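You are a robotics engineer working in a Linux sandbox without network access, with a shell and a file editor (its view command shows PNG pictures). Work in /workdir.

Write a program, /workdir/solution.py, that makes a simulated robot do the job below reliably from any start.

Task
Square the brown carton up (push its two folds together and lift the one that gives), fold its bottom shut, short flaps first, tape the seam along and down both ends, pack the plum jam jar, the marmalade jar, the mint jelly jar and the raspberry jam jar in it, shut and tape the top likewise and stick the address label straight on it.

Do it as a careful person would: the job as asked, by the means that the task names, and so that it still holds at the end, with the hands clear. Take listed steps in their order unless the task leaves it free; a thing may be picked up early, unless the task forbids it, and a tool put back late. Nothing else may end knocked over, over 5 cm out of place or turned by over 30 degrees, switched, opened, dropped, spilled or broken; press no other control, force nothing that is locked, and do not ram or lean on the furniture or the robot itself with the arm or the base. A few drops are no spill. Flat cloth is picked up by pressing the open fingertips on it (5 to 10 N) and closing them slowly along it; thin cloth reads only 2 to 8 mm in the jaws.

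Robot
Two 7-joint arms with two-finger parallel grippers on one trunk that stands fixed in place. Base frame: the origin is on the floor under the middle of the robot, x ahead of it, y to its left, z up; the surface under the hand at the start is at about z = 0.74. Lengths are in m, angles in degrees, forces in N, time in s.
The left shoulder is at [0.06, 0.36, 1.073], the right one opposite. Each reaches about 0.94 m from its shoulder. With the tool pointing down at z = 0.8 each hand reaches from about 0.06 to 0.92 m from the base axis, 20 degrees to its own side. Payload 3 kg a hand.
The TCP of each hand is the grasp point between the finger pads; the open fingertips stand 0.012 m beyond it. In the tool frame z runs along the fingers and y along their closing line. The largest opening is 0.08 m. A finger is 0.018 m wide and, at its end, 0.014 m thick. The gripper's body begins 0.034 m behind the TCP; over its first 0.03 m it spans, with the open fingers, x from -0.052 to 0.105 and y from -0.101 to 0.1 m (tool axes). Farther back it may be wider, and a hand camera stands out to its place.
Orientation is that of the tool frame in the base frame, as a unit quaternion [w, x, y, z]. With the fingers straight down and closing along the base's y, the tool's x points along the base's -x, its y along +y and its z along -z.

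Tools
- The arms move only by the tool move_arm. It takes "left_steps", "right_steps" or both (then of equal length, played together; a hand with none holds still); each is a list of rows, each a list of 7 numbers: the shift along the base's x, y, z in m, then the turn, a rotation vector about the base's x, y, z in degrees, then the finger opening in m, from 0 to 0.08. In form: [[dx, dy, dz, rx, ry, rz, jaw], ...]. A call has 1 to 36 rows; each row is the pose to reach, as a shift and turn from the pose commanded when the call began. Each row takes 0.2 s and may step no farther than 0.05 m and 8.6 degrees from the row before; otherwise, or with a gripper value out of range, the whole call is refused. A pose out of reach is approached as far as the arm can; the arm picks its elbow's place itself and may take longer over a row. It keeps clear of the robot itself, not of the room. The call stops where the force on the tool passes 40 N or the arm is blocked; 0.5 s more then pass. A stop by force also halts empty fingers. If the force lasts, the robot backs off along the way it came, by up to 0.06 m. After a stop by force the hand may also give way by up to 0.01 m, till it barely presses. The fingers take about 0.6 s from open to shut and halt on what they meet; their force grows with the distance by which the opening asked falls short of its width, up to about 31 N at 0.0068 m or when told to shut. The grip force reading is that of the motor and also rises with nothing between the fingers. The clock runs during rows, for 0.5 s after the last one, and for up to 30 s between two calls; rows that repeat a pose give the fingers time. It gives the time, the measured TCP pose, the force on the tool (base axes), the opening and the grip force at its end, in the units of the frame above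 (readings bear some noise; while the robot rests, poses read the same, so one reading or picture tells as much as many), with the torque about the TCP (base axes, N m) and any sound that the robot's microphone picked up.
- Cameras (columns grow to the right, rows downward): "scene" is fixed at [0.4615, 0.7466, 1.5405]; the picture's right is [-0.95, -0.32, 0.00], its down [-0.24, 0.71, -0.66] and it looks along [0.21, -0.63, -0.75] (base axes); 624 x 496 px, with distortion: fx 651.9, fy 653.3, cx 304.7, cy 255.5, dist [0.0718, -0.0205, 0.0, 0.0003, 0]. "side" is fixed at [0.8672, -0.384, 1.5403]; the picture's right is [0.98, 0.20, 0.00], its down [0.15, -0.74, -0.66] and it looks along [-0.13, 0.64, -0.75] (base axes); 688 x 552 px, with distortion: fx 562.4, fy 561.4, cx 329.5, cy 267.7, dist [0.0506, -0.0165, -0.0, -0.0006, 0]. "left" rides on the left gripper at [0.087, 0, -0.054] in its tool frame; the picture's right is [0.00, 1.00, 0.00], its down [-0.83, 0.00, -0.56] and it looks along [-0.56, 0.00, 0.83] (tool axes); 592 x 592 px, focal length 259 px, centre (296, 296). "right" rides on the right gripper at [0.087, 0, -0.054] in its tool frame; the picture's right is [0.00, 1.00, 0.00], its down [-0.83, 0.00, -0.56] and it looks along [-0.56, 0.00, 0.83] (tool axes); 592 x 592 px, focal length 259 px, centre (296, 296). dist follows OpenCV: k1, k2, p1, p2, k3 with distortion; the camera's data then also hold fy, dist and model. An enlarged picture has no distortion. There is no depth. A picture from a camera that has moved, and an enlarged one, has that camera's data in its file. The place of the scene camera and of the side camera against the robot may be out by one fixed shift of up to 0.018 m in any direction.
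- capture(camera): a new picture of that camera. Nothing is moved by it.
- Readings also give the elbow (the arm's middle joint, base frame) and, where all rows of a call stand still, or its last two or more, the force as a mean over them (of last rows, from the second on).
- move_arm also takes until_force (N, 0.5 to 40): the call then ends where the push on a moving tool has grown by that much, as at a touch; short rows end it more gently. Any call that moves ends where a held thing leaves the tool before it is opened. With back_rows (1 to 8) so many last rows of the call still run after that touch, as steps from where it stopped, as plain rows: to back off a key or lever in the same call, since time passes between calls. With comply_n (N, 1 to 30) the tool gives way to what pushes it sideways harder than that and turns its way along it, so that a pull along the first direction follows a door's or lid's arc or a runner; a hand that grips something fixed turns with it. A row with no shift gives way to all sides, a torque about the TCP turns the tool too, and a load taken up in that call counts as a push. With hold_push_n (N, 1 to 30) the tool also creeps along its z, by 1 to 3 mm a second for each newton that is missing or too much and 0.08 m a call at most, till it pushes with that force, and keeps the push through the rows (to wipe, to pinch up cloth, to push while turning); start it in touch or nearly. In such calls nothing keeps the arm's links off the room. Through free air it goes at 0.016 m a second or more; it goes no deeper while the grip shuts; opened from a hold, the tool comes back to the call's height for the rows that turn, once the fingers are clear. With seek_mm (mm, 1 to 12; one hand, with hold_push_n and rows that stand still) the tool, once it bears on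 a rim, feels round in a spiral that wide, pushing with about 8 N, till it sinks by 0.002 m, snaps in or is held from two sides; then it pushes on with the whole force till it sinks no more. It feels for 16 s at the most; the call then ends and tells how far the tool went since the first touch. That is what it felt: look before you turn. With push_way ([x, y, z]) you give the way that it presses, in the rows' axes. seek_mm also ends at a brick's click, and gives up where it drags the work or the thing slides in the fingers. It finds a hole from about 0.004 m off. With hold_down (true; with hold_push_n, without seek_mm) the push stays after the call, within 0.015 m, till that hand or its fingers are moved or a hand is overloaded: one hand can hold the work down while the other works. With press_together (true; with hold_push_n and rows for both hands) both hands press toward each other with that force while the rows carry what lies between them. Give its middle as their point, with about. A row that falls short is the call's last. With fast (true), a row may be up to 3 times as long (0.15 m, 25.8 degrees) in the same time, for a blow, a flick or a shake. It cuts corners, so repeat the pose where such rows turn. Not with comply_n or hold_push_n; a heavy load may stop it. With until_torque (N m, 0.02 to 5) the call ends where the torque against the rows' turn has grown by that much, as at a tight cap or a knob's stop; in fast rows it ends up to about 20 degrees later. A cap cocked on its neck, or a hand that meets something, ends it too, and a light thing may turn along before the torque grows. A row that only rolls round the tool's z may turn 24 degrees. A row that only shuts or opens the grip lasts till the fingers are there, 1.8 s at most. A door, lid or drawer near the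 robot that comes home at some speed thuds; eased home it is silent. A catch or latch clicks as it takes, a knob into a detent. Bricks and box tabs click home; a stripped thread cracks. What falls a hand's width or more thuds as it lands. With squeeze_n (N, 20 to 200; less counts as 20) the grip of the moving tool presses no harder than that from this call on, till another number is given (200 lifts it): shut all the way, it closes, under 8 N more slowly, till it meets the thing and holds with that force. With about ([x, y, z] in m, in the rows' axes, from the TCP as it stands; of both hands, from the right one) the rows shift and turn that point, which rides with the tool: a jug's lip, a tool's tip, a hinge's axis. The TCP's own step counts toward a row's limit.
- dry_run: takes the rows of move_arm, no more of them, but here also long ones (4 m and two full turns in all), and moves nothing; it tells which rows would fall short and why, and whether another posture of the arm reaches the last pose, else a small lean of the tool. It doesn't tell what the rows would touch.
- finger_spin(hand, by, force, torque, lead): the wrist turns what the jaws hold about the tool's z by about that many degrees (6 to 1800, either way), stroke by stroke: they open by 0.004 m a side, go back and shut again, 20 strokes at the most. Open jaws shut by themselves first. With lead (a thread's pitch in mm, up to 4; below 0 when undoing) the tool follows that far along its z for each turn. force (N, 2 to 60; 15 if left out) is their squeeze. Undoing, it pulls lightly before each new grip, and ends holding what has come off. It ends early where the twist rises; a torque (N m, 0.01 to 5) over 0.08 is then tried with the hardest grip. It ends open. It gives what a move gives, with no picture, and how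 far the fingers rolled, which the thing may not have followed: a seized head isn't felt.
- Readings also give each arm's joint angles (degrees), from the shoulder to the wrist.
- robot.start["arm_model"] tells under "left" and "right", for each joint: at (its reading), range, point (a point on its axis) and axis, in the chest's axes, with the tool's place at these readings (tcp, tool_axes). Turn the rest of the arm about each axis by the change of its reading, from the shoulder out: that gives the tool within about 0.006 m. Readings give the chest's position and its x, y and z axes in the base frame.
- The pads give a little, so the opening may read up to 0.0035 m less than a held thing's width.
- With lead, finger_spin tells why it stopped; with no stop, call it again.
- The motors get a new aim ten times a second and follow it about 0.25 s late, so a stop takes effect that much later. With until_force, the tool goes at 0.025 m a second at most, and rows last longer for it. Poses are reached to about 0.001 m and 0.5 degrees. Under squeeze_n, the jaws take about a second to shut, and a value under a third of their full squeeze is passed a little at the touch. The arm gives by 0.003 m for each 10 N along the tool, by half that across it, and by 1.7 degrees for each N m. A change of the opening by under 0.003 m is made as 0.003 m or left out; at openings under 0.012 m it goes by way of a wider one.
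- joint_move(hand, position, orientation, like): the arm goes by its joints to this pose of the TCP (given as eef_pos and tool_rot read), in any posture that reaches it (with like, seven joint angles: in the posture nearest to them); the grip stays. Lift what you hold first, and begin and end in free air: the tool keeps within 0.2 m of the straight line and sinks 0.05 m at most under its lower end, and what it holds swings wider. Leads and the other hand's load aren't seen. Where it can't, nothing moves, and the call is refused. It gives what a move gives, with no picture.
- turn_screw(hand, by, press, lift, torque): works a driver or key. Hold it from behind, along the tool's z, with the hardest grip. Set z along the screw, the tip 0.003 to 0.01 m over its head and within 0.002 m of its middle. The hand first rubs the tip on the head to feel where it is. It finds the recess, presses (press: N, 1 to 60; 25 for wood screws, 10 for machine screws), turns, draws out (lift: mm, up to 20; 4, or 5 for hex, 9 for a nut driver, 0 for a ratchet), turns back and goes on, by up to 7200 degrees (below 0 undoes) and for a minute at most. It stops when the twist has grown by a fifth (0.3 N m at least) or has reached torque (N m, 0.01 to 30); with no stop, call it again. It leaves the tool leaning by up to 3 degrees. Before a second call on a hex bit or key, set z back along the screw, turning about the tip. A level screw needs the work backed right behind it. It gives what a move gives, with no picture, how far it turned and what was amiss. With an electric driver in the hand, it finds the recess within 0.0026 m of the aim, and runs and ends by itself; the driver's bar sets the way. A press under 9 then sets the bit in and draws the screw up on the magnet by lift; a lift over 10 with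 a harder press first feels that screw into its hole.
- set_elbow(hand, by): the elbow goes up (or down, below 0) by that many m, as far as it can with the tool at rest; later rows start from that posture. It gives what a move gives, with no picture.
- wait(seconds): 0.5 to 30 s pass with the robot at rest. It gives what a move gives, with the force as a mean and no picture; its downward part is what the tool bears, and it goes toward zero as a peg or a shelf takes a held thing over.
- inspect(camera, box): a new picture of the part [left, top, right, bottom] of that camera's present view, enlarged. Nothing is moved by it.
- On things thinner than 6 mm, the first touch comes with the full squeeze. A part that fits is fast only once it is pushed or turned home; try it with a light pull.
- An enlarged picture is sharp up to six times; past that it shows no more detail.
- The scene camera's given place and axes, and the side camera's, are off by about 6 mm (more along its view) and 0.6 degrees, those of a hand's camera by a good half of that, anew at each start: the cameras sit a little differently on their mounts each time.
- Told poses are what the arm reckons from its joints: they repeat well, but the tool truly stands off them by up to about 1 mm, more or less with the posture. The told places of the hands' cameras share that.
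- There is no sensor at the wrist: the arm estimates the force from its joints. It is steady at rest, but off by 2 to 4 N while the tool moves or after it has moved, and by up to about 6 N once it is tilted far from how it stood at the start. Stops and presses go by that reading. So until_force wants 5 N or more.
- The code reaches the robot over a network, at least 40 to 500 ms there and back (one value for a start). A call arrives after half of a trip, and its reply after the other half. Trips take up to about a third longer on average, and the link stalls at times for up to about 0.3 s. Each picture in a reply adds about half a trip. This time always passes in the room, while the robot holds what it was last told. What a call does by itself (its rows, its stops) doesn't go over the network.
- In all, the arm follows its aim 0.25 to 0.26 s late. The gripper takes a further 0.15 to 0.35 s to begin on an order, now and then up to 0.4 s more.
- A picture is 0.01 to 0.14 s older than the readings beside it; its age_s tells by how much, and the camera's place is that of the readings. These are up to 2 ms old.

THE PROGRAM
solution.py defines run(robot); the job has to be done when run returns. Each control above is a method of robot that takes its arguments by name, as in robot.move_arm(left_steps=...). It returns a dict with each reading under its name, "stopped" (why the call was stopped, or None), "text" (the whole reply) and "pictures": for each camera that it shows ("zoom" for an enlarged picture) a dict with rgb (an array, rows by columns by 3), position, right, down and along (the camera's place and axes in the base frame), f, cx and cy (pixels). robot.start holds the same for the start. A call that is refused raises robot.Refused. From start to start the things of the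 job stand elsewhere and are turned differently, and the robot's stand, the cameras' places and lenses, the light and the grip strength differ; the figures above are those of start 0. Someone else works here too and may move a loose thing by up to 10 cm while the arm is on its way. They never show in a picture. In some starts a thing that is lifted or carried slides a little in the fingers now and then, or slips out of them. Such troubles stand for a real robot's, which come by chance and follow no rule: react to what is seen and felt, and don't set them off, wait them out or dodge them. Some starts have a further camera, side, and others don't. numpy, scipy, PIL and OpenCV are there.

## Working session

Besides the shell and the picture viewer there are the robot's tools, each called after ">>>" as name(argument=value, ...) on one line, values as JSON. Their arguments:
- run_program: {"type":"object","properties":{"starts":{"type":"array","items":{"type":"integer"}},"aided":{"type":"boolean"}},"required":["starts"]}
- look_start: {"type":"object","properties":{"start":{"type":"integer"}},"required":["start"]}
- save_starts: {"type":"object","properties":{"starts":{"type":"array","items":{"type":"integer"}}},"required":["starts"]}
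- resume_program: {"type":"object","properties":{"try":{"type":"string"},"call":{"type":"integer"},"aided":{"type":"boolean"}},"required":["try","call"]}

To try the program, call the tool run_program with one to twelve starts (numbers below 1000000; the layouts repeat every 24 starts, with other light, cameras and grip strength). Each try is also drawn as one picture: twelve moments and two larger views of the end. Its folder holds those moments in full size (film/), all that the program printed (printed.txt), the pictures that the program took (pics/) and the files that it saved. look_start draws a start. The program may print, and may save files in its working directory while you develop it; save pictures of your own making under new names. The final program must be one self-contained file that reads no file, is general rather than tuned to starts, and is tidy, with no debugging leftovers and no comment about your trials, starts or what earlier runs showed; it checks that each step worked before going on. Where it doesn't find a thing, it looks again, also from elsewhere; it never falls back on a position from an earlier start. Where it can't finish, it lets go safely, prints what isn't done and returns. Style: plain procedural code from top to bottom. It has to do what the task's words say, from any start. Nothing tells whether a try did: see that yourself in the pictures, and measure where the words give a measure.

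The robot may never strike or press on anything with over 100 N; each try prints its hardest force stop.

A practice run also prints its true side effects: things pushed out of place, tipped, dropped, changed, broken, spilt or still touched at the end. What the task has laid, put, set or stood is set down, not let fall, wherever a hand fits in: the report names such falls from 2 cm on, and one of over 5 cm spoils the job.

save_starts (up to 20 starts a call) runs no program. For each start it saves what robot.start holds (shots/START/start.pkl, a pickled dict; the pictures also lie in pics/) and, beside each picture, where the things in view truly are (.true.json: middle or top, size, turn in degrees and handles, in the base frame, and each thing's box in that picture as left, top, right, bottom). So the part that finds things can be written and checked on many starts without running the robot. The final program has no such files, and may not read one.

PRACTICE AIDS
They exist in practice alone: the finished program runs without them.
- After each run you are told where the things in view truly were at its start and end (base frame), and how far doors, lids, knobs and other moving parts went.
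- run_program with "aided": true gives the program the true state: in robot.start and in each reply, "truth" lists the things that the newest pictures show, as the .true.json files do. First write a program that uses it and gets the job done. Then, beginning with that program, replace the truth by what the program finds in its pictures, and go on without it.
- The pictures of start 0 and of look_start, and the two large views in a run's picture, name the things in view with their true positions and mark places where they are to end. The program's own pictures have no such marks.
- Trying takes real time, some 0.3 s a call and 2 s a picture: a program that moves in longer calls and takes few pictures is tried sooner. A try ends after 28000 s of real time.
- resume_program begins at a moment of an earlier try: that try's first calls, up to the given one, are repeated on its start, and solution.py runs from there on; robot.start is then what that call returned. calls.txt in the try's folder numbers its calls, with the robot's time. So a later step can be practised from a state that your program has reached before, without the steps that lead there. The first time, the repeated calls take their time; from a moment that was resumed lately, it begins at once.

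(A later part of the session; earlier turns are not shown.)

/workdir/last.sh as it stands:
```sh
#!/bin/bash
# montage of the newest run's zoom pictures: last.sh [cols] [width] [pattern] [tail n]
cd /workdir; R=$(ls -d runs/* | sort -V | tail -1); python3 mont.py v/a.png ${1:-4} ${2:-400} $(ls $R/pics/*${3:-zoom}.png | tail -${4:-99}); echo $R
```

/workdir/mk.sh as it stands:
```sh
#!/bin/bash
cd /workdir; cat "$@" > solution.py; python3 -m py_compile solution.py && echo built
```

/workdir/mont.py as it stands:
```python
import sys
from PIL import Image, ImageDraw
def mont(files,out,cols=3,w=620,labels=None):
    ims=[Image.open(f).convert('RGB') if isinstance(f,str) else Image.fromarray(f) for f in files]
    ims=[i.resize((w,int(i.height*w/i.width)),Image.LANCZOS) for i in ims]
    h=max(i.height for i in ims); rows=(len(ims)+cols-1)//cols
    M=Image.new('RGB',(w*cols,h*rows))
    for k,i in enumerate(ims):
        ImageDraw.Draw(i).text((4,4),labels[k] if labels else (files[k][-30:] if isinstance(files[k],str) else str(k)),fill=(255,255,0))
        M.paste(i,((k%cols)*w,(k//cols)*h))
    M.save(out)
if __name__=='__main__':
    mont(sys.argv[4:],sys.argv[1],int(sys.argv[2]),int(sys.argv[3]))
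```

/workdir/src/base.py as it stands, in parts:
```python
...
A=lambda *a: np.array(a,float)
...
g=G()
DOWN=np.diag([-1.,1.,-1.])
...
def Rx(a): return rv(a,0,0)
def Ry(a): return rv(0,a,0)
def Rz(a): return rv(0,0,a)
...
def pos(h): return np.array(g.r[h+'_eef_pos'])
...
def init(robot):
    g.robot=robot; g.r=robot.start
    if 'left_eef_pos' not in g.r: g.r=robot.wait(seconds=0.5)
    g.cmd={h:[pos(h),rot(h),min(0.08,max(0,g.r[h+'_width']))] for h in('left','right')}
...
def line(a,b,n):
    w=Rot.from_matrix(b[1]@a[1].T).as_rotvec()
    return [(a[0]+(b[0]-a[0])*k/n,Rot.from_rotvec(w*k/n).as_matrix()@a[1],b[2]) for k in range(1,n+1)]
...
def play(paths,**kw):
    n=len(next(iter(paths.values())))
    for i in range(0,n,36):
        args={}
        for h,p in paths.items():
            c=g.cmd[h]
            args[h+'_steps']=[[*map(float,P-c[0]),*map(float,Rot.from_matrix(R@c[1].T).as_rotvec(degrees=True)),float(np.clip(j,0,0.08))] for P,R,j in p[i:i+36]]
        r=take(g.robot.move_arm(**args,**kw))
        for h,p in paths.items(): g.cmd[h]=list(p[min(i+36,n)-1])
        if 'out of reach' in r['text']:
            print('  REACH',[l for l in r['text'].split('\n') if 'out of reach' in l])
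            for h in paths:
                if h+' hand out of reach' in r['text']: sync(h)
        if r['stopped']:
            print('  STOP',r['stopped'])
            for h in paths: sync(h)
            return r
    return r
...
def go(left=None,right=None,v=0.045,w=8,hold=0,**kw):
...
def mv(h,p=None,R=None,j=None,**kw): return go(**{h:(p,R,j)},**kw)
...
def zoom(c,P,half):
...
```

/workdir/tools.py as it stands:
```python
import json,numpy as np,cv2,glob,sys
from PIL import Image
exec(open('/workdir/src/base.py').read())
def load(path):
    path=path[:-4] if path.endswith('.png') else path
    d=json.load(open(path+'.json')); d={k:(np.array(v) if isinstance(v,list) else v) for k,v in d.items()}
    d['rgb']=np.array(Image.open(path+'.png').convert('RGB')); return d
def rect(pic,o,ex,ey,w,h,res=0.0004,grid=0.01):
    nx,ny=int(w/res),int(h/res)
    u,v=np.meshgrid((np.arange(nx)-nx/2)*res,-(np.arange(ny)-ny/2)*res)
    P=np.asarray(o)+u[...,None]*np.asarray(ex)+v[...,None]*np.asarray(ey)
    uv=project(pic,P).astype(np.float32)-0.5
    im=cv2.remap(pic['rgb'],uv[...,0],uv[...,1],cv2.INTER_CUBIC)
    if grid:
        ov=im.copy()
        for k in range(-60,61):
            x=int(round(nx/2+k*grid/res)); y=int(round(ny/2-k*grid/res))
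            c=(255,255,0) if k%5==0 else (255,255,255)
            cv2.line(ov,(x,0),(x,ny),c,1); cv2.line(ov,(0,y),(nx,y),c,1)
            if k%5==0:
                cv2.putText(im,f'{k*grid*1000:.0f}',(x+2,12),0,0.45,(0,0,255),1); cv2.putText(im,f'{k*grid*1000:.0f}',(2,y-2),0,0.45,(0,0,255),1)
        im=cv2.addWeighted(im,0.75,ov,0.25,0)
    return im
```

View /workdir/v/a.png

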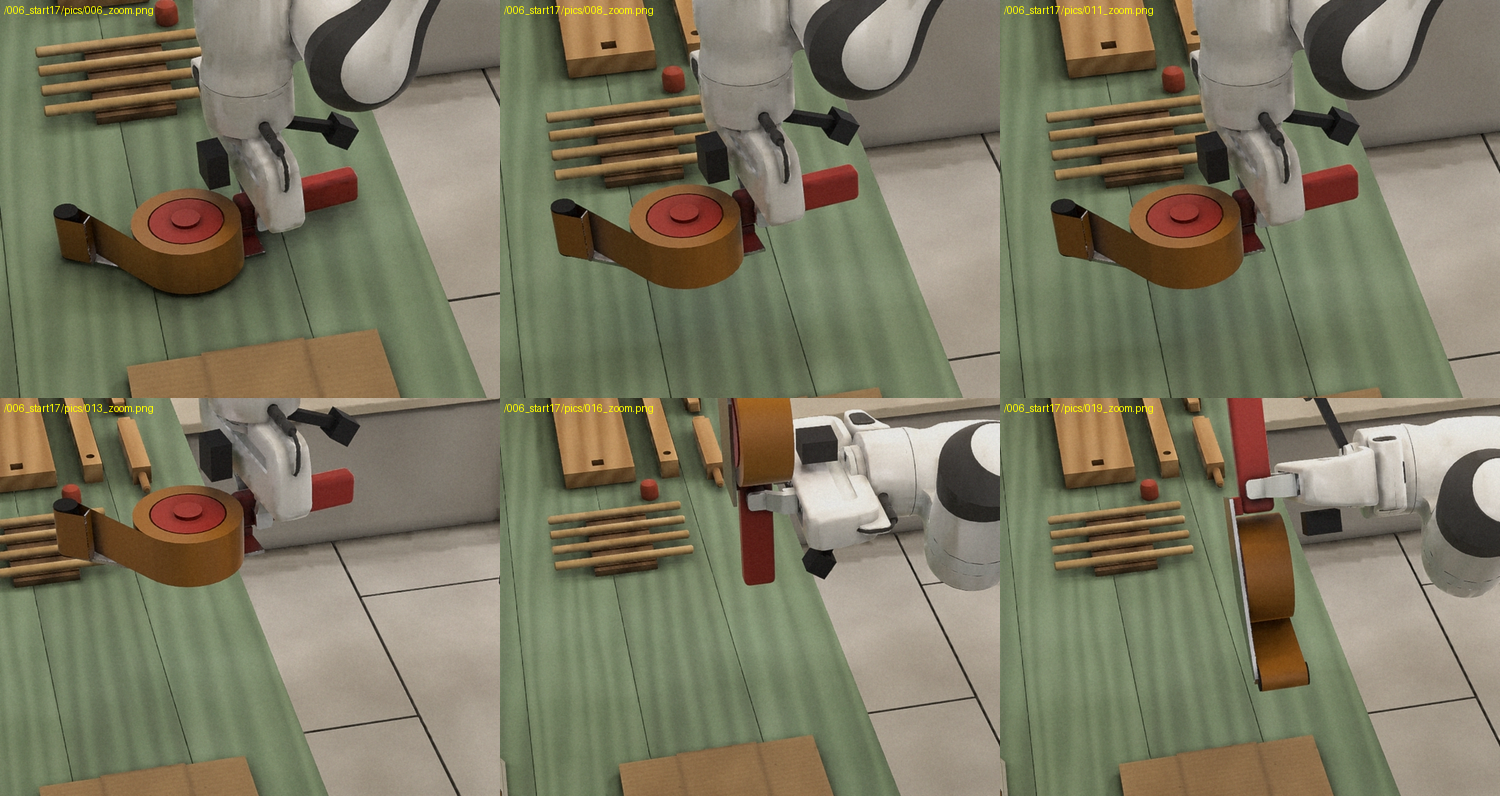

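```bash
cd /workdir; cat >> src/base.py <<'E'
def brief(tag=''):
    r=g.r; s=f"{tag} t={r['time_s']}"
    for h in('left','right'):
        s+=f" |{h[0]} {pos(h).round(3)} e{((pos(h)-g.cmd[h][0])*1000).round(0)} F{r[h+'_force']} w{r[h+'_width']:.3f}"
    print(s)
    for l in r['text'].split('\n'):
        if not l.startswith(('time_s','left_','right_','chest','left joints','right joints')): print('   #',l)
def ctr(all_=None):
    T=g.truth; s=''
    if 'brown carton' in T: t=T['brown carton']; s+=f"C{t['centre']} y{t['yaw']} t{t['tilt']} "
    for n,t in sorted(T.items()):
        if 'now' in t: s+=''.join(w[0] for w in n.split()[2:])+f"={t['now']:.0f} "
    print('     ',s)
def see(P=(0.7,0.05,0.82),half=0.26,cam='side'):
    zoom(cam,A(*P),half); ctr()
E
cat > src/e1.py <<'E'
def run(robot):
    init(robot)
    go(left=(A(0.74,0.17,0.80),Ry(-10)@DOWN,0.07),right=(A(0.74,-0.07,0.80),Ry(-10)@DOWN,0.07)); brief()
    mv('left',A(0.74,0.17,0.745),until_force=6); brief()
    mv('right',A(0.74,-0.07,0.745),until_force=6); brief()
    d=A(-0.06,-0.02,0)
    go(left=(g.cmd['left'][0]+d,),right=(g.cmd['right'][0]+d,),v=0.01); brief(); see()
    go(left=(g.cmd['left'][0]+A(0,0,0.06),),right=(g.cmd['right'][0]+A(0,0,0.06),)); see()
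    RL=Rz(-90)@DOWN; RR=Rz(90)@DOWN
    go(left=[(A(0.68,0.17,0.86),RL,0.04),(A(0.68,0.215,0.83),),(A(0.68,0.215,0.755),)],right=[(A(0.68,-0.13,0.86),RR,0.04),(A(0.68,-0.16,0.83),),(A(0.68,-0.16,0.755),)]); brief(); see()
    mv('right',A(0.68,-0.145,0.755),v=0.004); brief(); see()
    for a in (10,20,30,40):
        a=np.radians(a)
        mv('right',A(0.68,0.002-0.14*np.cos(a)-0.009,0.753+0.14*np.sin(a)),v=0.006); brief(); see()
E
./mk.sh src/base.py src/e1.py
```

```text
built
```

>>> run_program(starts=[17], aided=true)

```text
start 17: the program ran to its end; ended at 25 s after 20 calls; force stops 1, the hardest at 53 N; side effects: none; picture: runs/007_start17/film.png
truly, at the start (base frame, m): brown carton middle [0.74, 0.12, 0.742], turned -90.0 degrees; plum jam jar middle [0.615, 0.32, 0.773], turned -100.0 degrees; brown carton inside top [0.698, 0.12, 0.813], turned -90.0 degrees; marmalade jar middle [0.615, 0.405, 0.773], turned -88.0 degrees; mint jelly jar middle [0.7, 0.32, 0.773], turned -76.0 degrees; raspberry jam jar middle [0.7, 0.405, 0.773], turned -64.0 degrees; address label middle [0.808, 0.37, 0.815], turned -90.0 degrees; brown carton back bottom flap middle [0.656, -0.02, 0.751], turned to 0.0 degrees (shut 90.0, open 0.0); brown carton right bottom flap middle [0.66, -0.05, 0.744], turned to -0.0 degrees (shut 90.0, open 0.0); brown carton back wall middle [0.74, -0.02, 0.751], turned to 178.0 degrees (shut 90.0, open 0.0); brown carton front bottom flap middle [0.656, 0.12, 0.742], turned to 0.0 degrees (shut 90.0, open 0.0); brown carton back top flap middle [0.824, -0.02, 0.751], turned to 0.0 degrees (shut 90.0, open 0.0); brown carton left bottom flap middle [0.66, 0.15, 0.748], turned to 0.0 degrees (shut 90.0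, open 0.0); brown carton left wall middle [0.74, 0.15, 0.748], turned to 2.0 degrees (shut 90.0, open 0.0); brown carton front top flap middle [0.824, 0.12, 0.742], turned to 0.0 degrees (shut 90.0, open 0.0); brown carton left top flap middle [0.82, 0.15, 0.748], turned to 0.0 degrees (shut 90.0, open 0.0)
truly, at the end (base frame, m): brown carton middle [0.693, 0.103, 0.742], turned -92.0 degrees; plum jam jar middle [0.615, 0.32, 0.773], turned -100.0 degrees; brown carton inside top [0.651, 0.105, 0.814], turned -92.0 degrees; marmalade jar middle [0.615, 0.405, 0.773], turned -88.0 degrees; mint jelly jar middle [0.7, 0.32, 0.773], turned -76.0 degrees; raspberry jam jar middle [0.7, 0.405, 0.773], turned -64.0 degrees; address label middle [0.808, 0.37, 0.815], turned -90.0 degrees; brown carton left wall middle [0.694, 0.133, 0.748], turned to 2.0 degrees (shut 90.0, open 0.0); brown carton left bottom flap middle [0.615, 0.136, 0.748], turned to 0.0 degrees (shut 90.0, open 0.0); brown carton right wall middle [0.688, -0.067, 0.744], turned to 2.0 degrees (shut 90.0, open 0.0); brown carton back wall middle [0.689, -0.037, 0.751], turned to 178.0 degrees (shut 90.0, open 0.0); brown carton left top flap middle [0.774, 0.131, 0.748], turned to 0.0 degrees (shut 90.0, open 0.0); brown carton front bottom flap middle [0.61, 0.106, 0.742], turned to -0.0 degrees (shut 90.0, open 0.0); brown carton right bottom flap middle [0.608, -0.064, 0.744], turned to -0.0 degrees (shut 90.0, open 0.0); brown carton right top flap middle [0.768, -0.069, 0.744], turned to -0.0 degrees (shut 90.0, open 0.0); brown carton back bottom flap middle [0.605, -0.034, 0.751], turned to 0.0 degrees (shut 90.0, open 0.0)
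truly, parts that move: brown carton back bottom flap turns from 90 (shut) to 0 (open) degrees: 0 at the start, 0 to 0 on the way, 0 at the end; brown carton right bottom flap turns from 90 (shut) to 0 (open) degrees: -0 at the start, -0 to -0 on the way, -0 at the end; brown carton back wall turns from 90 (shut) to 0 (open) degrees: 178 at the start, 178 to 178 on the way, 178 at the end; brown carton front bottom flap turns from 90 (shut) to 0 (open) degrees: 0 at the start, 0 to 0 on the way, -0 at the end; brown carton back top flap turns from 90 (shut) to 0 (open) degrees: 0 at the start, 0 to 0 on the way, 0 at the end; brown carton left bottom flap turns from 90 (shut) to 0 (open) degrees: 0 at the start, 0 to 0 on the way, 0 at the end; brown carton left wall turns from 90 (shut) to 0 (open) degrees: 2 at the start, 2 to 2 on the way, 2 at the end; brown carton front top flap turns from 90 (shut) to 0 (open) degrees: 0 at the start, 0 to 0 on the way, -0 at the end
0.2, 0.4, 2.9] w0.070
   # stopped in row 2 (right hand): the force on the tool changed by as much as was asked; the commanded pose now lies on the row's line, as far along as the tool got
 t=11.2 |l [0.68  0.15  0.764] e[ 0. -0.  0.] F[-0.1, 2.4, 2.5] w0.070 |r [ 0.68  -0.09   0.766] e[-0. -0.  0.] F[-2.3, -0.3, 1.3] w0.070
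      C[0.695, 0.103, 0.742] y-92.0 t0 bbf=0 btf=0 bw=178 fbf=0 ftf=0 lbf=0 ltf=0 lw=2 rbf=-0 
      C[0.695, 0.103, 0.742] y-93.0 t0 bbf=0 btf=0 bw=178 fbf=0 ftf=0 lbf=0 ltf=0 lw=2 rbf=-0 
  STOP stopped in row 16 (left hand): the force on the tool passed its limit at 53 N (the readings are from after the stop); the commanded pose is now the measured one
 t=16.8 |l [0.68  0.214 0.758] e[0. 0. 0.] F[-0.6, 1.4, 3.9] w0.040 |r [ 0.68  -0.161  0.757] e[0. 0. 0.] F[-0.7, -0.8, 0.8] w0.040
   # stops so far: 1, the hardest at 53 N
   # stopped in row 16 (left hand): the force on the tool passed its limit at 53 N (the readings are from after the stop); the commanded pose is now the measured one
      C[0.695, 0.103, 0.742] y-93.0 t0 bbf=0 btf=0 bw=178 fbf=0 lbf=0 ltf=0 lw=2 rbf=-0 
 t=18.4 |l [0.68  0.214 0.758] e[ 1. -0.  0.] F[0.0, -0.1, 0.8] w0.040 |r [ 0.679 -0.146  0.755] e[-1. -1. -0.] F[-1.4, -0.2, -1.5] w0.040
   # stops so far: 1, the hardest at 53 N
      C[0.694, 0.103, 0.742] y-92.0 t0 bbf=0 btf=0 bw=178 fbf=0 ftf=0 lbf=0 ltf=0 lw=2 rbf=-0 
 t=19.9 |l [0.68  0.213 0.758] e[ 0. -1.  0.] F[-0.4, -0.5, 0.7] w0.040 |r [ 0.679 -0.145  0.776] e[-1. -0. -1.] F[-0.2, -0.3, -0.9] w0.040
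   # stops so far: 1, the hardest at 53 N
      C[0.693, 0.103, 0.742] y-92.0 t0 bbf=0 btf=0 bw=178 fbf=-0 ftf=-0 lbf=0 ltf=0 lw=2 rbf=-0 
 t=21.6 |l [0.68  0.214 0.758] e[ 0. -0.  0.] F[-0.2, -0.8, 0.0] w0.040 |r [ 0.68  -0.139  0.801] e[-0. -0.  0.] F[-0.4, 0.9, -1.1] w0.040
   # stops so far: 1, the hardest at 53 N
      C[0.693, 0.103, 0.742] y-92.0 t0 bbf=0 btf=0 bw=178 fbf=-0 ftf=-0 lbf=0 ltf=0 lw=2 rbf=-0 
 t=23.3 |l [0.68  0.214 0.758] e[ 0. -0.  0.] F[-0.5, -0.8, 2.2] w0.040 |r [ 0.68  -0.129  0.823] e[-0. -0. -0.] F[0.6, 1.4, -1.0] w0.040
   # stops so far: 1, the hardest at 53 N
      C[0.693, 0.103, 0.742] y-92.0 t0 bbf=0 btf=0 bw=178 fbf=-0 ftf=-0 lbf=0 ltf=0 lw=2 rbf=-0 
 t=25.1 |l [0.68  0.213 0.758] e[ 0. -1.  0.] F[-0.5, -1.1, 1.5] w0.040 |r [ 0.679 -0.114  0.843] e[-1.  0.  0.] F[0.5, 2.3, 0.4] w0.040
   # stops so far: 1, the hardest at 53 N
      C[0.693, 0.103, 0.742] y-92.0 t0 bbf=0 btf=0 bw=178 fbf=-0 ftf=-0 lbf=0 ltf=0 lw=2 rbf=-0
```

```bash
cd /workdir; ./last.sh 4 450; head -c 2000 $(ls -d runs/* | sort -V | tail -1)/printed.txt
```

```text
runs/007_start17
 t=3.5 |l [0.74  0.171 0.801] e[0. 1. 1.] F[-1.1, -1.0, 1.2] w0.070 |r [ 0.74 -0.07  0.8 ] e[0. 0. 0.] F[0.1, -0.8, 0.4] w0.070
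  STOP stopped in row 2 (left hand): the force on the tool changed by as much as was asked; the commanded pose now lies on the row's line, as far along as the tool got
 t=6.0 |l [0.74  0.171 0.764] e[0. 0. 0.] F[-0.6, 1.0, 2.1] w0.070 |r [ 0.74 -0.07  0.8 ] e[ 0. -0.  0.] F[-1.4, -0.4, 0.1] w0.070
   # stopped in row 2 (left hand): the force on the tool changed by as much as was asked; the commanded pose now lies on the row's line, as far along as the tool got
  STOP stopped in row 2 (right hand): the force on the tool changed by as much as was asked; the commanded pose now lies on the row's line, as far along as the tool got
 t=8.5 |l [0.74  0.171 0.765] e[-0.  0.  1.] F[-0.4, 0.5, 0.8] w0.070 |r [ 0.74  -0.07   0.765] e[0. 0. 0.] F[-0.2, 0.4, 2.9] w0.070
   # stopped in row 2 (right hand): the force on the tool changed by as much as was asked; the commanded pose now lies on the row's line, as far along as the tool got
 t=11.2 |l [0.68  0.15  0.764] e[ 0. -0.  0.] F[-0.1, 2.4, 2.5] w0.070 |r [ 0.68  -0.09   0.766] e[-0. -0.  0.] F[-2.3, -0.3, 1.3] w0.070
      C[0.695, 0.103, 0.742] y-92.0 t0 bbf=0 btf=0 bw=178 fbf=0 ftf=0 lbf=0 ltf=0 lw=2 rbf=-0 
      C[0.695, 0.103, 0.742] y-93.0 t0 bbf=0 btf=0 bw=178 fbf=0 ftf=0 lbf=0 ltf=0 lw=2 rbf=-0 
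  STOP stopped in row 16 (left hand): the force on the tool passed its limit at 53 N (the readings are from after the stop); the commanded pose is now the measured one
 t=16.8 |l [0.68  0.214 0.758] e[0. 0. 0.] F[-0.6, 1.4, 3.9] w0.040 |r [ 0.68  -0.161  0.757] e[0. 0. 0.] F[-0.7, -0.8, 0.8] w0.040
   # stops so far: 1, the hardest at 53 N
   # stopped in row 16 (left hand): the force on the tool passed its limit at 53 N (the readings are from after the stop); the commanded pose is now the measured one
      C[0.695, 0.103, 0.742] y-93.0 t0 bbf=0 btf=0 bw=178 fbf=0 lbf=0 ltf=0 lw=2 rbf=-0 
 t=18.4 |l [0
```

View /workdir/v/a.png

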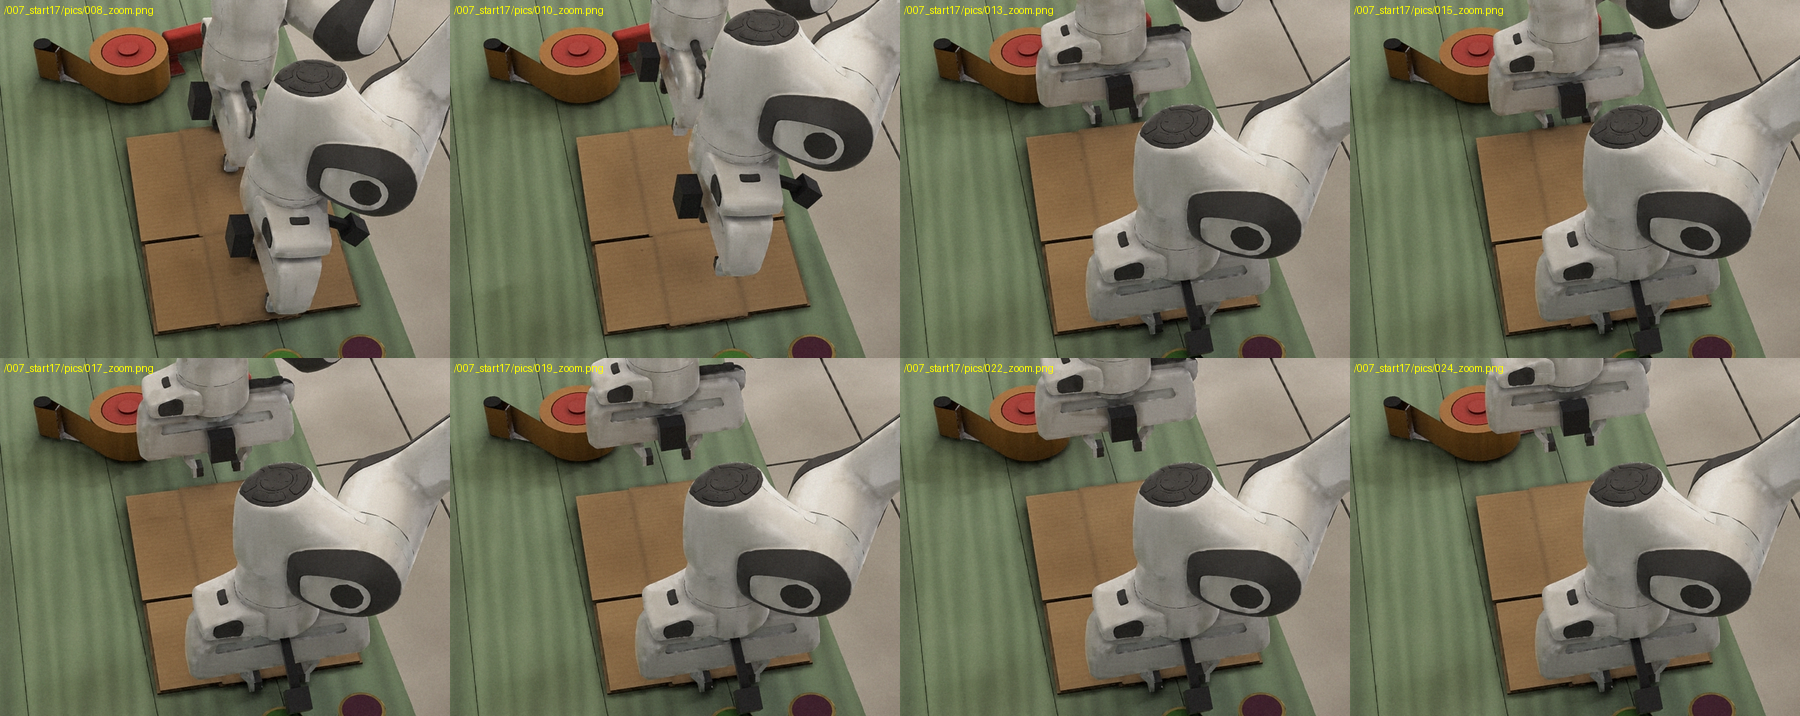

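```bash
cd /workdir; pip list 2>/dev/null | head -40; python3 - <<'E'
from tools import *
import pickle
ims=[]
for s in range(18):
    st_=pickle.load(open(f'shots/{s}/start.pkl','rb'))
    a=[rect(st_['pictures'][c],A(0.76,0.03,0.765),A(0,-1,0),A(1,0,0),1.05,0.56,0.0022,grid=0) for c in('scene','side')]
    m=a[0].sum(2)==0
    # prefer the less white one
    w=[(x.min(2)>120)|(x.sum(2)==0) for x in a]
    k=0 if w[0].mean()<w[1].mean() else 1
    im=a[k].copy(); im[a[k].sum(2)==0]=a[1-k][a[k].sum(2)==0]
    H,W=im.shape[:2]
    for y in np.arange(-0.4,0.55,0.1):
        x=int(W/2-(y-0.03)/0.0022); cv2.line(im,(x,0),(x,H),(255,255,0) if abs(y)<1e-6 else (200,200,255),1)
    for x in np.arange(0.5,1.05,0.1):
        y=int(H/2-(x-0.76)/0.0022); cv2.line(im,(0,y),(W,y),(255,255,0) if abs(x-0.7)<1e-6 else (200,200,255),1)
    ims.append(im)
from mont import mont
mont(ims,'v/a.png',4,477)
E
```

```text
(no output)
```

View /workdir/v/a.png

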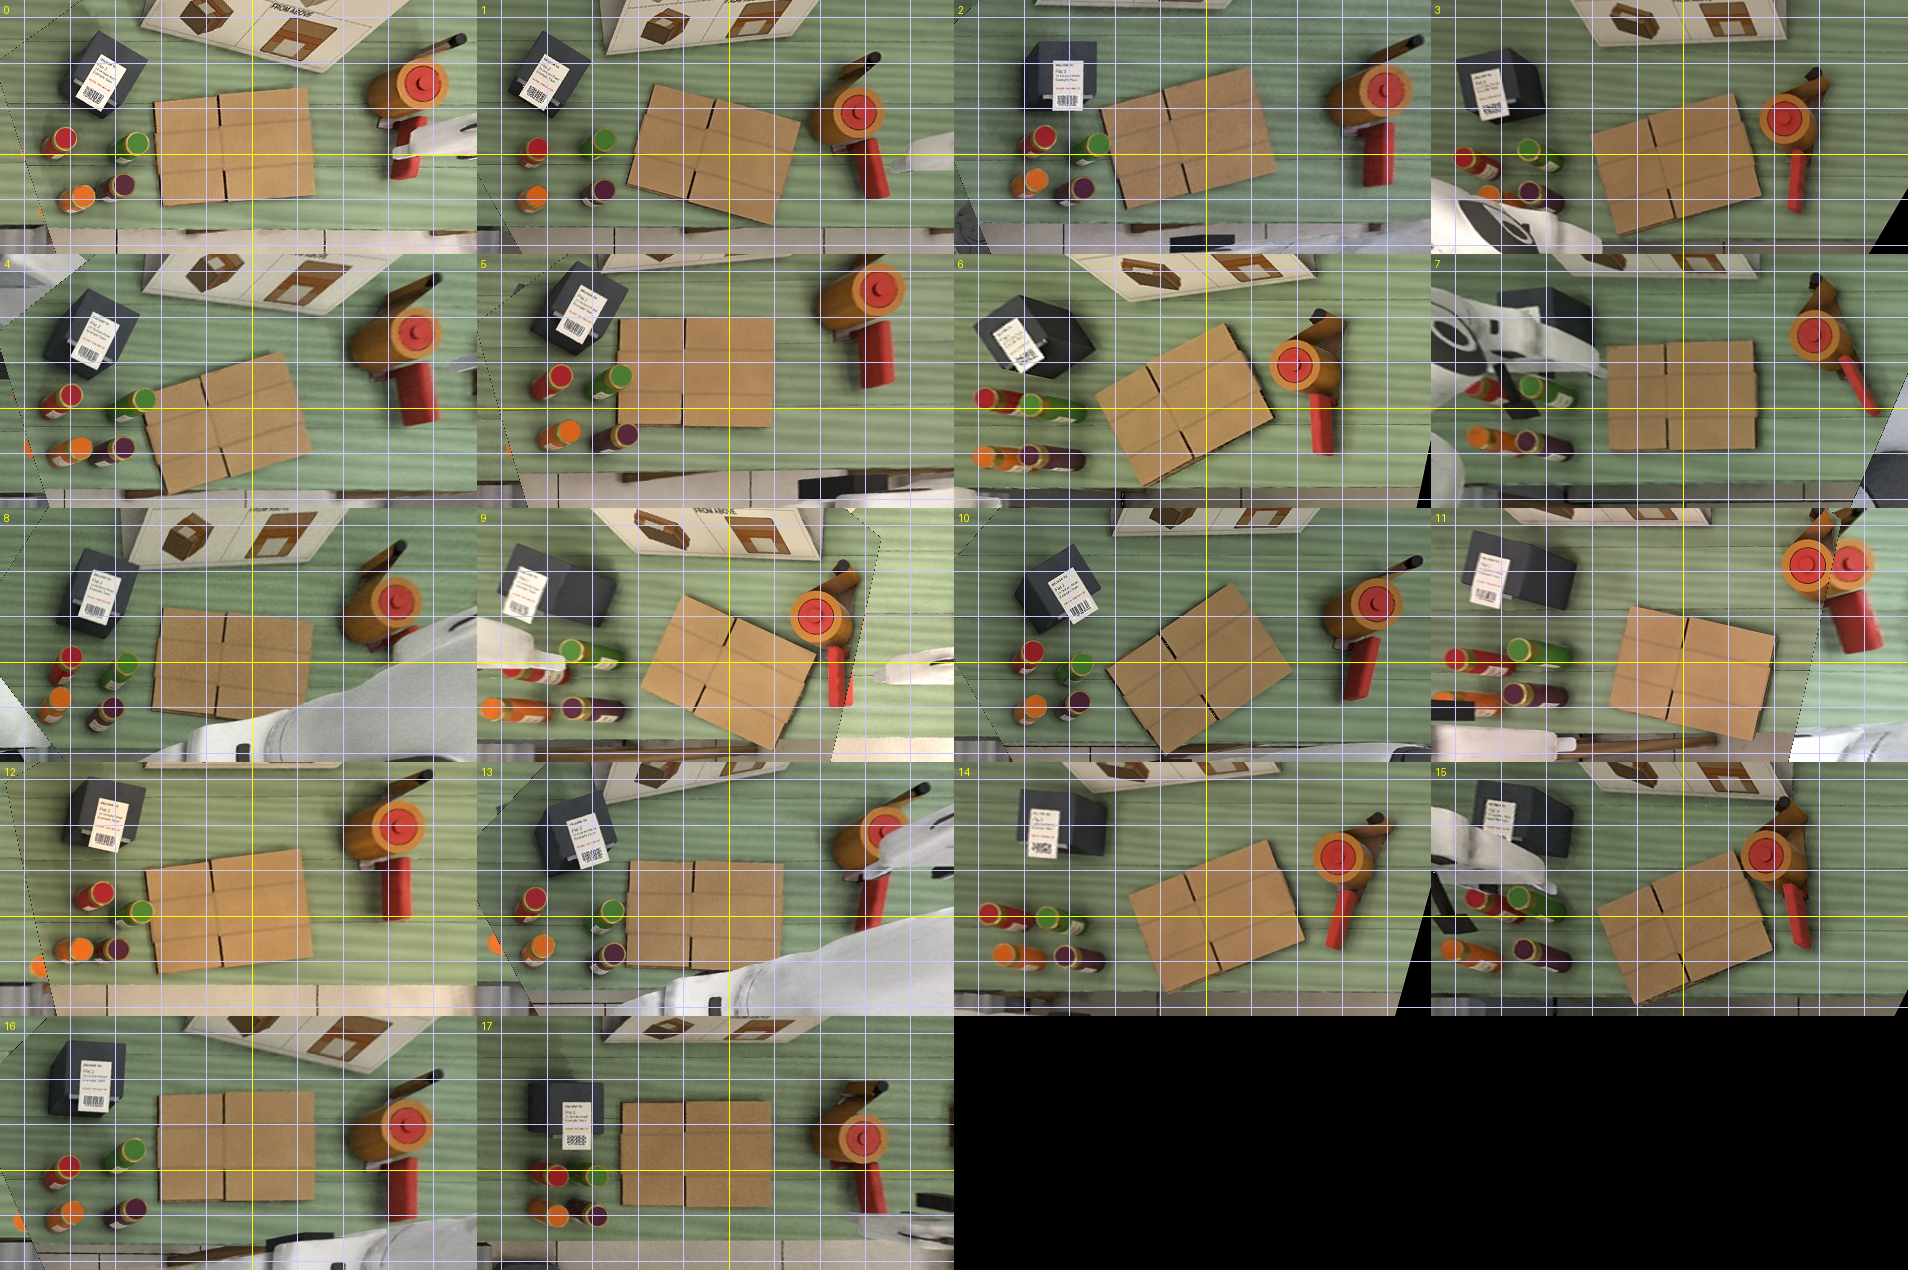

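```bash
cd /workdir; python3 - <<'E'
s=open('src/base.py').read()
s=s.replace("print('  STOP',r['stopped'])","print('  STOP',r['stopped'][:110])")
s=s.replace("""def brief(tag=''):""","""def brief(tag=''):""").replace("""    print(s)
    for l in r['text'].split('\\n'):
        if not l.startswith(('time_s','left_','right_','chest','left joints','right joints')): print('   #',l)""","""    print(s)
    for l in r['text'].split('\\n'):
        if not l.startswith(('time_s','left_','right_','chest','left joints','right joints','stop','left hand out','right hand out')): print('   #',l)""")
open('src/base.py','w').write(s)
E
cat > src/e1.py <<'E'
def run(robot):
    init(robot)
    go(left=(A(0.74,0.17,0.79),Ry(-10)@DOWN,0.07),right=(A(0.74,-0.07,0.79),Ry(-10)@DOWN,0.07))
    go(left=(A(0.74,0.17,0.762),),right=(A(0.74,-0.07,0.763),),v=0.005); brief()
    d=A(-0.12,-0.07,0)
    go(left=(g.cmd['left'][0]+d,),right=(g.cmd['right'][0]+d,),v=0.015); brief()
    go(left=(g.cmd['left'][0]+A(0,0,0.06),),right=(g.cmd['right'][0]+A(0,0,0.06),)); see((0.62,0,0.8))
    c=A(*g.truth['brown carton']['centre']); x=c[0]; yl=c[1]+0.1; yh=c[1]-0.1
    RL=Rx(-20)@Rz(-90)@DOWN; RR=Rz(90)@DOWN
    go(left=[(A(x,yl+0.015,0.82),RL,0.04),(A(x,yl+0.015,0.775),)],right=[(A(x,yh-0.16,0.82),RR,0.04),(A(x,yh-0.16,0.775),)])
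    go(left=(A(x,yl+0.015,0.7555),),right=(A(x,yh-0.16,0.754),),v=0.005); brief()
    mv('right',A(x,yh-0.13,0.754),v=0.003,until_force=8); brief(); see((0.62,0,0.8))
    p0=pos('right'); H=A(x,p0[1]+0.14,0.754)
    for a in (5,10,20,30,40,50,60,70,80):
        a=np.radians(a)
        mv('right',H+0.139*A(0,-np.cos(a),np.sin(a)),v=0.005,hold=2); brief(); see((0.62,0,0.8))
E
./mk.sh src/base.py src/e1.py
```

```text
built
```

>>> run_program(starts=[17], aided=true)

```text
start 17: the program ran to its end; ended at 34 s after 28 calls; force stops 0; side effects: jp carton left is still touched; picture: runs/008_start17/film.png
truly, at the start (base frame, m): brown carton middle [0.74, 0.12, 0.742], turned -90.0 degrees; plum jam jar middle [0.615, 0.32, 0.773], turned -100.0 degrees; brown carton inside top [0.698, 0.12, 0.813], turned -90.0 degrees; marmalade jar middle [0.615, 0.405, 0.773], turned -88.0 degrees; mint jelly jar middle [0.7, 0.32, 0.773], turned -76.0 degrees; raspberry jam jar middle [0.7, 0.405, 0.773], turned -64.0 degrees; address label middle [0.808, 0.37, 0.815], turned -90.0 degrees; brown carton back bottom flap middle [0.656, -0.02, 0.751], turned to 0.0 degrees (shut 90.0, open 0.0); brown carton right bottom flap middle [0.66, -0.05, 0.744], turned to -0.0 degrees (shut 90.0, open 0.0); brown carton back wall middle [0.74, -0.02, 0.751], turned to 178.0 degrees (shut 90.0, open 0.0); brown carton front bottom flap middle [0.656, 0.12, 0.742], turned to 0.0 degrees (shut 90.0, open 0.0); brown carton back top flap middle [0.824, -0.02, 0.751], turned to 0.0 degrees (shut 90.0, open 0.0); brown carton left bottom flap middle [0.66, 0.15, 0.748], turned to 0.0 degrees (shut 90.0, open 0.0); brown carton left wall middle [0.74, 0.15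, 0.748], turned to 2.0 degrees (shut 90.0, open 0.0); brown carton front top flap middle [0.824, 0.12, 0.742], turned to 0.0 degrees (shut 90.0, open 0.0); brown carton left top flap middle [0.82, 0.15, 0.748], turned to 0.0 degrees (shut 90.0, open 0.0)
truly, at the end (base frame, m): brown carton middle [0.623, 0.06, 0.742], turned -90.0 degrees; plum jam jar middle [0.615, 0.32, 0.773], turned -100.0 degrees; brown carton inside top [0.581, 0.061, 0.813], turned -90.0 degrees; marmalade jar middle [0.615, 0.405, 0.773], turned -88.0 degrees; mint jelly jar middle [0.7, 0.32, 0.773], turned -76.0 degrees; raspberry jam jar middle [0.7, 0.405, 0.773], turned -64.0 degrees; address label middle [0.808, 0.37, 0.815], turned -90.0 degrees; brown carton left wall middle [0.623, 0.091, 0.748], turned to 2.0 degrees (shut 90.0, open 0.0); brown carton left bottom flap middle [0.543, 0.091, 0.748], turned to 0.0 degrees (shut 90.0, open 0.0); brown carton left top flap middle [0.703, 0.09, 0.748], turned to 0.0 degrees (shut 90.0, open 0.0); brown carton front bottom flap middle [0.539, 0.061, 0.742], turned to 0.0 degrees (shut 90.0, open 0.0); brown carton front top flap middle [0.707, 0.06, 0.742], turned to 0.0 degrees (shut 90.0, open 0.0); brown carton back wall middle [0.623, -0.079, 0.751], turned to 178.0 degrees (shut 90.0, open 0.0); brown carton back bottom flap middle [0.539, -0.079, 0.751], turned to 0.0 degrees (shut 90.0, open 0.0); brown carton back top flap middle [0.707, -0.08, 0.751], turned to 0.0 degrees (shut 90.0, open 0.0); brown carton right bottom flap middle [0.543, -0.109, 0.744], turned to -0.0 degrees (shut 90.0, open 0.0)
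truly, parts that move: brown carton back bottom flap turns from 90 (shut) to 0 (open) degrees: 0 at the start, 0 to 0 on the way, 0 at the end; brown carton right bottom flap turns from 90 (shut) to 0 (open) degrees: -0 at the start, -0 to -0 on the way, -0 at the end; brown carton back wall turns from 90 (shut) to 0 (open) degrees: 178 at the start, 178 to 178 on the way, 178 at the end; brown carton front bottom flap turns from 90 (shut) to 0 (open) degrees: 0 at the start, 0 to 0 on the way, 0 at the end; brown carton back top flap turns from 90 (shut) to 0 (open) degrees: 0 at the start, 0 to 0 on the way, 0 at the end; brown carton left bottom flap turns from 90 (shut) to 0 (open) degrees: 0 at the start, 0 to 0 on the way, 0 at the end; brown carton left wall turns from 90 (shut) to 0 (open) degrees: 2 at the start, 2 to 2 on the way, 2 at the end; brown carton front top flap turns from 90 (shut) to 0 (open) degrees: 0 at the start, 0 to 0 on the way, 0 at the end
. -0.] F[0.2, -0.1, 0.6] w0.040 |r [ 0.621 -0.208  0.755] e[0. 1. 1.] F[0.0, 0.2, -1.8] w0.040
  STOP stopped in row 9 (right hand): the force on the tool changed by as much as was asked; the commanded pose now l
 t=16.0 |l [0.621 0.168 0.757] e[0. 2. 2.] F[0.0, -0.3, 1.3] w0.040 |r [ 0.622 -0.188  0.754] e[0. 0. 0.] F[-1.0, 0.0, 0.6] w0.040
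      C[0.623, 0.061, 0.742] y-90.0 t0 bbf=0 btf=0 bw=178 fbf=0 ftf=0 lbf=0 ltf=0 lw=2 rbf=-0 
 t=17.7 |l [0.621 0.168 0.757] e[0. 2. 2.] F[0.5, -0.3, 1.3] w0.040 |r [ 0.62  -0.187  0.766] e[-1. -0. -0.] F[-1.1, 1.9, 0.3] w0.040
      C[0.623, 0.061, 0.742] y-90.0 t0 bbf=0 btf=0 bw=178 fbf=0 ftf=0 lbf=0 ltf=0 lw=2 rbf=-0 
 t=19.4 |l [0.621 0.168 0.757] e[0. 2. 2.] F[0.4, -0.3, 1.2] w0.040 |r [ 0.62  -0.186  0.778] e[-0. -1. -0.] F[0.3, -0.4, -0.8] w0.040
      C[0.623, 0.061, 0.742] y-90.0 t0 bbf=0 btf=0 bw=178 fbf=0 ftf=0 lbf=0 ltf=0 lw=2 rbf=-0 
 t=21.6 |l [0.621 0.168 0.757] e[0. 2. 2.] F[0.3, -0.3, 1.1] w0.040 |r [ 0.62  -0.179  0.801] e[-1. -0. -0.] F[-1.4, 0.4, 0.4] w0.040
      C[0.623, 0.061, 0.742] y-90.0 t0 bbf=0 btf=0 bw=178 fbf=0 ftf=0 lbf=0 ltf=0 lw=2 rbf=-0 
 t=23.7 |l [0.621 0.168 0.757] e[0. 2. 2.] F[0.3, -0.2, 1.0] w0.040 |r [ 0.62  -0.169  0.823] e[-0. -0. -0.] F[-2.1, 0.2, -1.9] w0.040
      C[0.623, 0.061, 0.742] y-90.0 t0 bbf=0 btf=0 bw=178 fbf=0 ftf=0 lbf=0 ltf=0 lw=2 rbf=-0 
 t=25.8 |l [0.621 0.168 0.757] e[0. 2. 2.] F[0.5, -0.4, 1.1] w0.040 |r [ 0.62  -0.155  0.843] e[-1. -1. -0.] F[-0.6, 0.7, 0.5] w0.040
      C[0.623, 0.061, 0.742] y-90.0 t0 bbf=0 btf=0 bw=178 fbf=0 ftf=0 lbf=0 ltf=0 lw=2 rbf=-0 
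 t=27.9 |l [0.621 0.168 0.757] e[0. 2. 2.] F[0.6, -0.4, 0.9] w0.040 |r [ 0.621 -0.138  0.86 ] e[-0. -1. -0.] F[-1.1, 0.1, 0.2] w0.040
      C[0.623, 0.061, 0.742] y-90.0 t0 bbf=0 btf=0 bw=178 fbf=0 ftf=0 lbf=0 ltf=0 lw=2 rbf=-0 
 t=30.1 |l [0.621 0.168 0.757] e[0. 2. 2.] F[0.4, -0.3, 1.0] w0.040 |r [ 0.62  -0.118  0.874] e[-0. -1. -1.] F[-1.7, 0.1, 1.1] w0.040
      C[0.623, 0.06, 0.742] y-90.0 t0 bbf=0 btf=0 bw=178 fbf=0 ftf=0 lbf=0 ltf=0 lw=2 rbf=-0 
 t=32.2 |l [0.621 0.168 0.757] e[0. 2. 2.] F[0.5, -0.4, 1.1] w0.040 |r [ 0.621 -0.097  0.884] e[-0. -1. -1.] F[-0.6, 1.3, 2.0] w0.040
      C[0.623, 0.06, 0.742] y-90.0 t0 bbf=0 btf=0 bw=178 fbf=0 ftf=0 lbf=0 ltf=0 lw=2 rbf=-0 
 t=34.3 |l [0.621 0.168 0.757] e[0. 2. 2.] F[0.4, -0.2, 0.9] w0.040 |r [ 0.62  -0.073  0.89 ] e[-1. -0. -0.] F[-1.8, 1.1, -1.4] w0.040
      C[0.623, 0.06, 0.742] y-90.0 t0 bbf=0 btf=0 bw=178 fbf=0 ftf=0 lbf=0 ltf=0 lw=2 rbf=-0
```

```bash
cd /workdir; ./last.sh 4 400; head -c 1200 $(ls -d runs/* | sort -V | tail -1)/printed.txt
```

```text
runs/008_start17
 t=4.6 |l [0.74  0.17  0.764] e[ 0. -0.  2.] F[-1.4, 0.1, 2.8] w0.070 |r [ 0.74  -0.07   0.765] e[0. 0. 2.] F[-1.6, -0.2, 3.3] w0.070
 t=7.2 |l [0.62  0.1   0.764] e[ 0. -0.  2.] F[2.3, 0.0, 2.6] w0.070 |r [ 0.62  -0.14   0.766] e[-0.  0.  2.] F[2.0, -0.2, 3.2] w0.070
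      C[0.621, 0.051, 0.742] y-90.0 t0 bbf=0 btf=0 bw=178 fbf=0 ftf=0 lbf=0 ltf=0 lw=2 rbf=-0 
 t=13.5 |l [0.621 0.166 0.755] e[-0.  0. -0.] F[0.2, -0.1, 0.6] w0.040 |r [ 0.621 -0.208  0.755] e[0. 1. 1.] F[0.0, 0.2, -1.8] w0.040
  STOP stopped in row 9 (right hand): the force on the tool changed by as much as was asked; the commanded pose now l
 t=16.0 |l [0.621 0.168 0.757] e[0. 2. 2.] F[0.0, -0.3, 1.3] w0.040 |r [ 0.622 -0.188  0.754] e[0. 0. 0.] F[-1.0, 0.0, 0.6] w0.040
      C[0.623, 0.061, 0.742] y-90.0 t0 bbf=0 btf=0 bw=178 fbf=0 ftf=0 lbf=0 ltf=0 lw=2 rbf=-0 
 t=17.7 |l [0.621 0.168 0.757] e[0. 2. 2.] F[0.5, -0.3, 1.3] w0.040 |r [ 0.62  -0.187  0.766] e[-1. -0. -0.] F[-1.1, 1.9, 0.3] w0.040
      C[0.623, 0.061, 0.742] y-90.0 t0 bbf=0 btf=0 bw=178 fbf=0 ftf=0 lbf=0 ltf=0 lw=2 rbf=-0 
 t=19.4 |l [0.621 0.168 0.757] e[0. 2. 2.] F[0.4, -0.3, 1.2] w0.040 |r [ 0.62  -0.186  0.778] e[-0. -1. -0.] F[0.3, -0.4, -0.8] w
```

View /workdir/v/a.png

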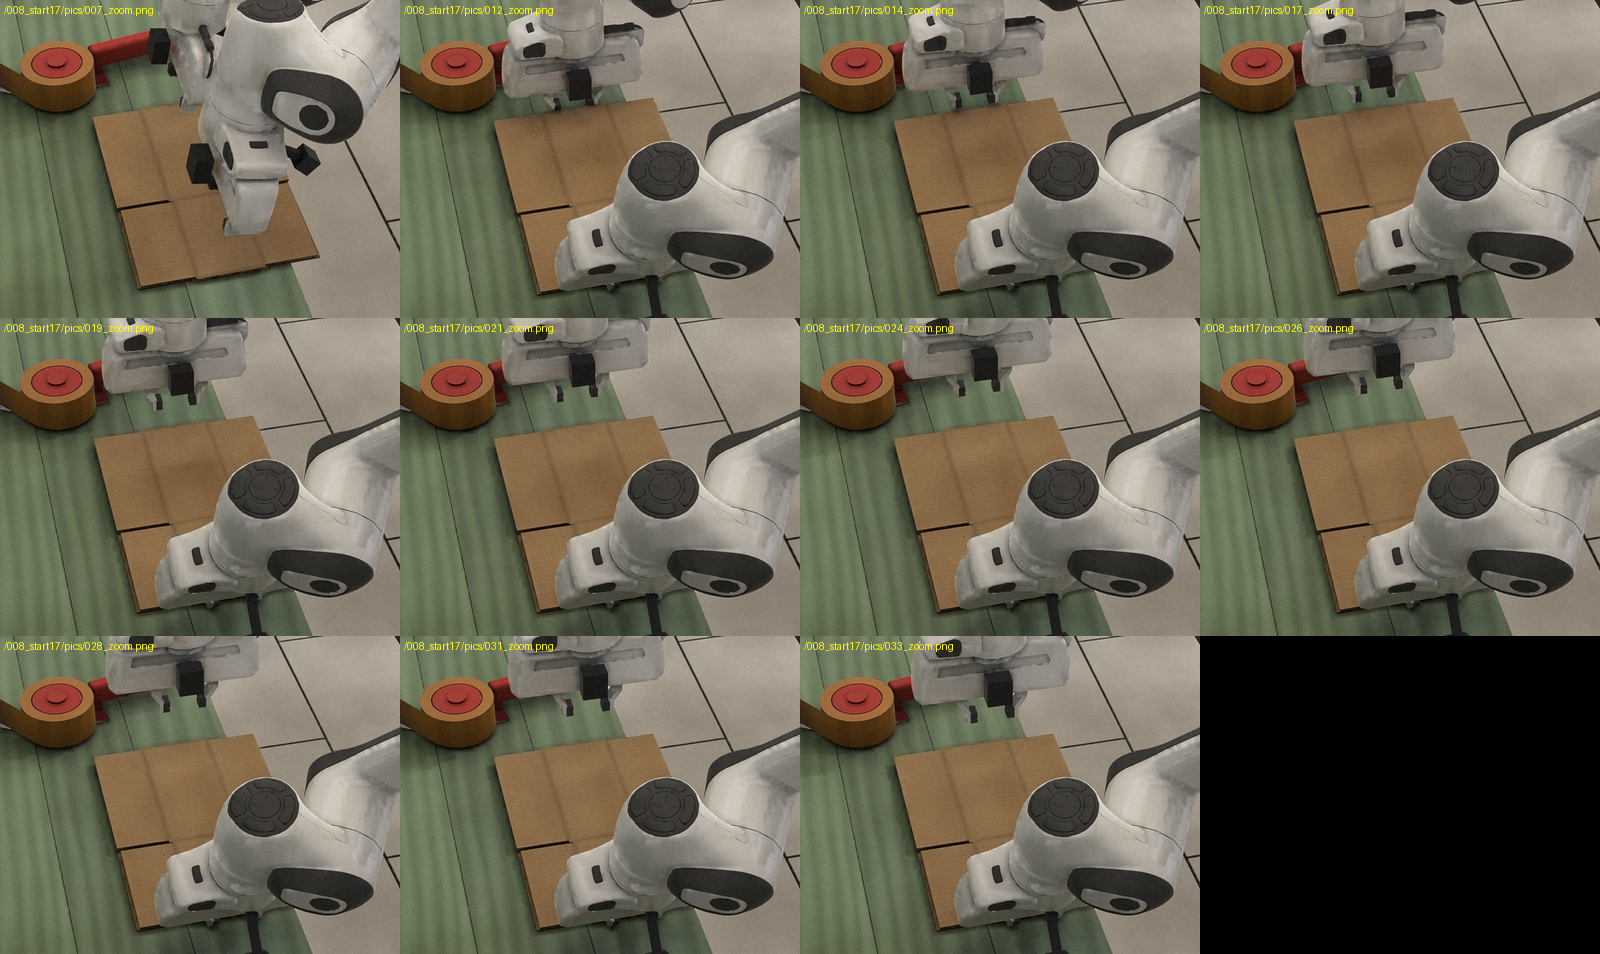

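```bash
cd /workdir; head -8 runs/008_start17/calls.txt; cat > src/e1.py <<'E'
def run(robot):
    init(robot)
    x=0.621; yl=0.151; yh=yl-0.2
    RL=Rz(-90)@DOWN; RR=Rz(90)@DOWN
    go(left=[(A(x,yl+0.015,0.82),RL,0.04),(A(x,yl+0.015,0.775),)],right=[(A(x,yh-0.16,0.82),RR,0.04),(A(x,yh-0.16,0.775),)])
    go(left=(A(x,yl+0.015,0.753),),right=(A(x,yh-0.16,0.753),),v=0.005); brief()
    mv('right',A(x,yh-0.13,0.753),v=0.003,until_force=8); brief(); see((0.62,0,0.8))
    p0=pos('right'); H=A(x,p0[1]+0.14,0.753)
    mv('right',p0+A(0,0.005,0),v=0.002,hold=2); brief()
    for a in (3,10,20,30,40,50):
        a=np.radians(a)
        mv('right',H+0.135*A(0,-np.cos(a),np.sin(a)),v=0.004,hold=2); brief(); see((0.62,0,0.8))
E
./mk.sh src/base.py src/e1.py
```

```text
1 2.8 s move_arm
2 4.6 s move_arm
3 7.2 s move_arm
4 8.3 s move_arm
5 8.4 s capture
6 8.5 s inspect
7 11.9 s move_arm
8 13.5 s move_arm
built
```

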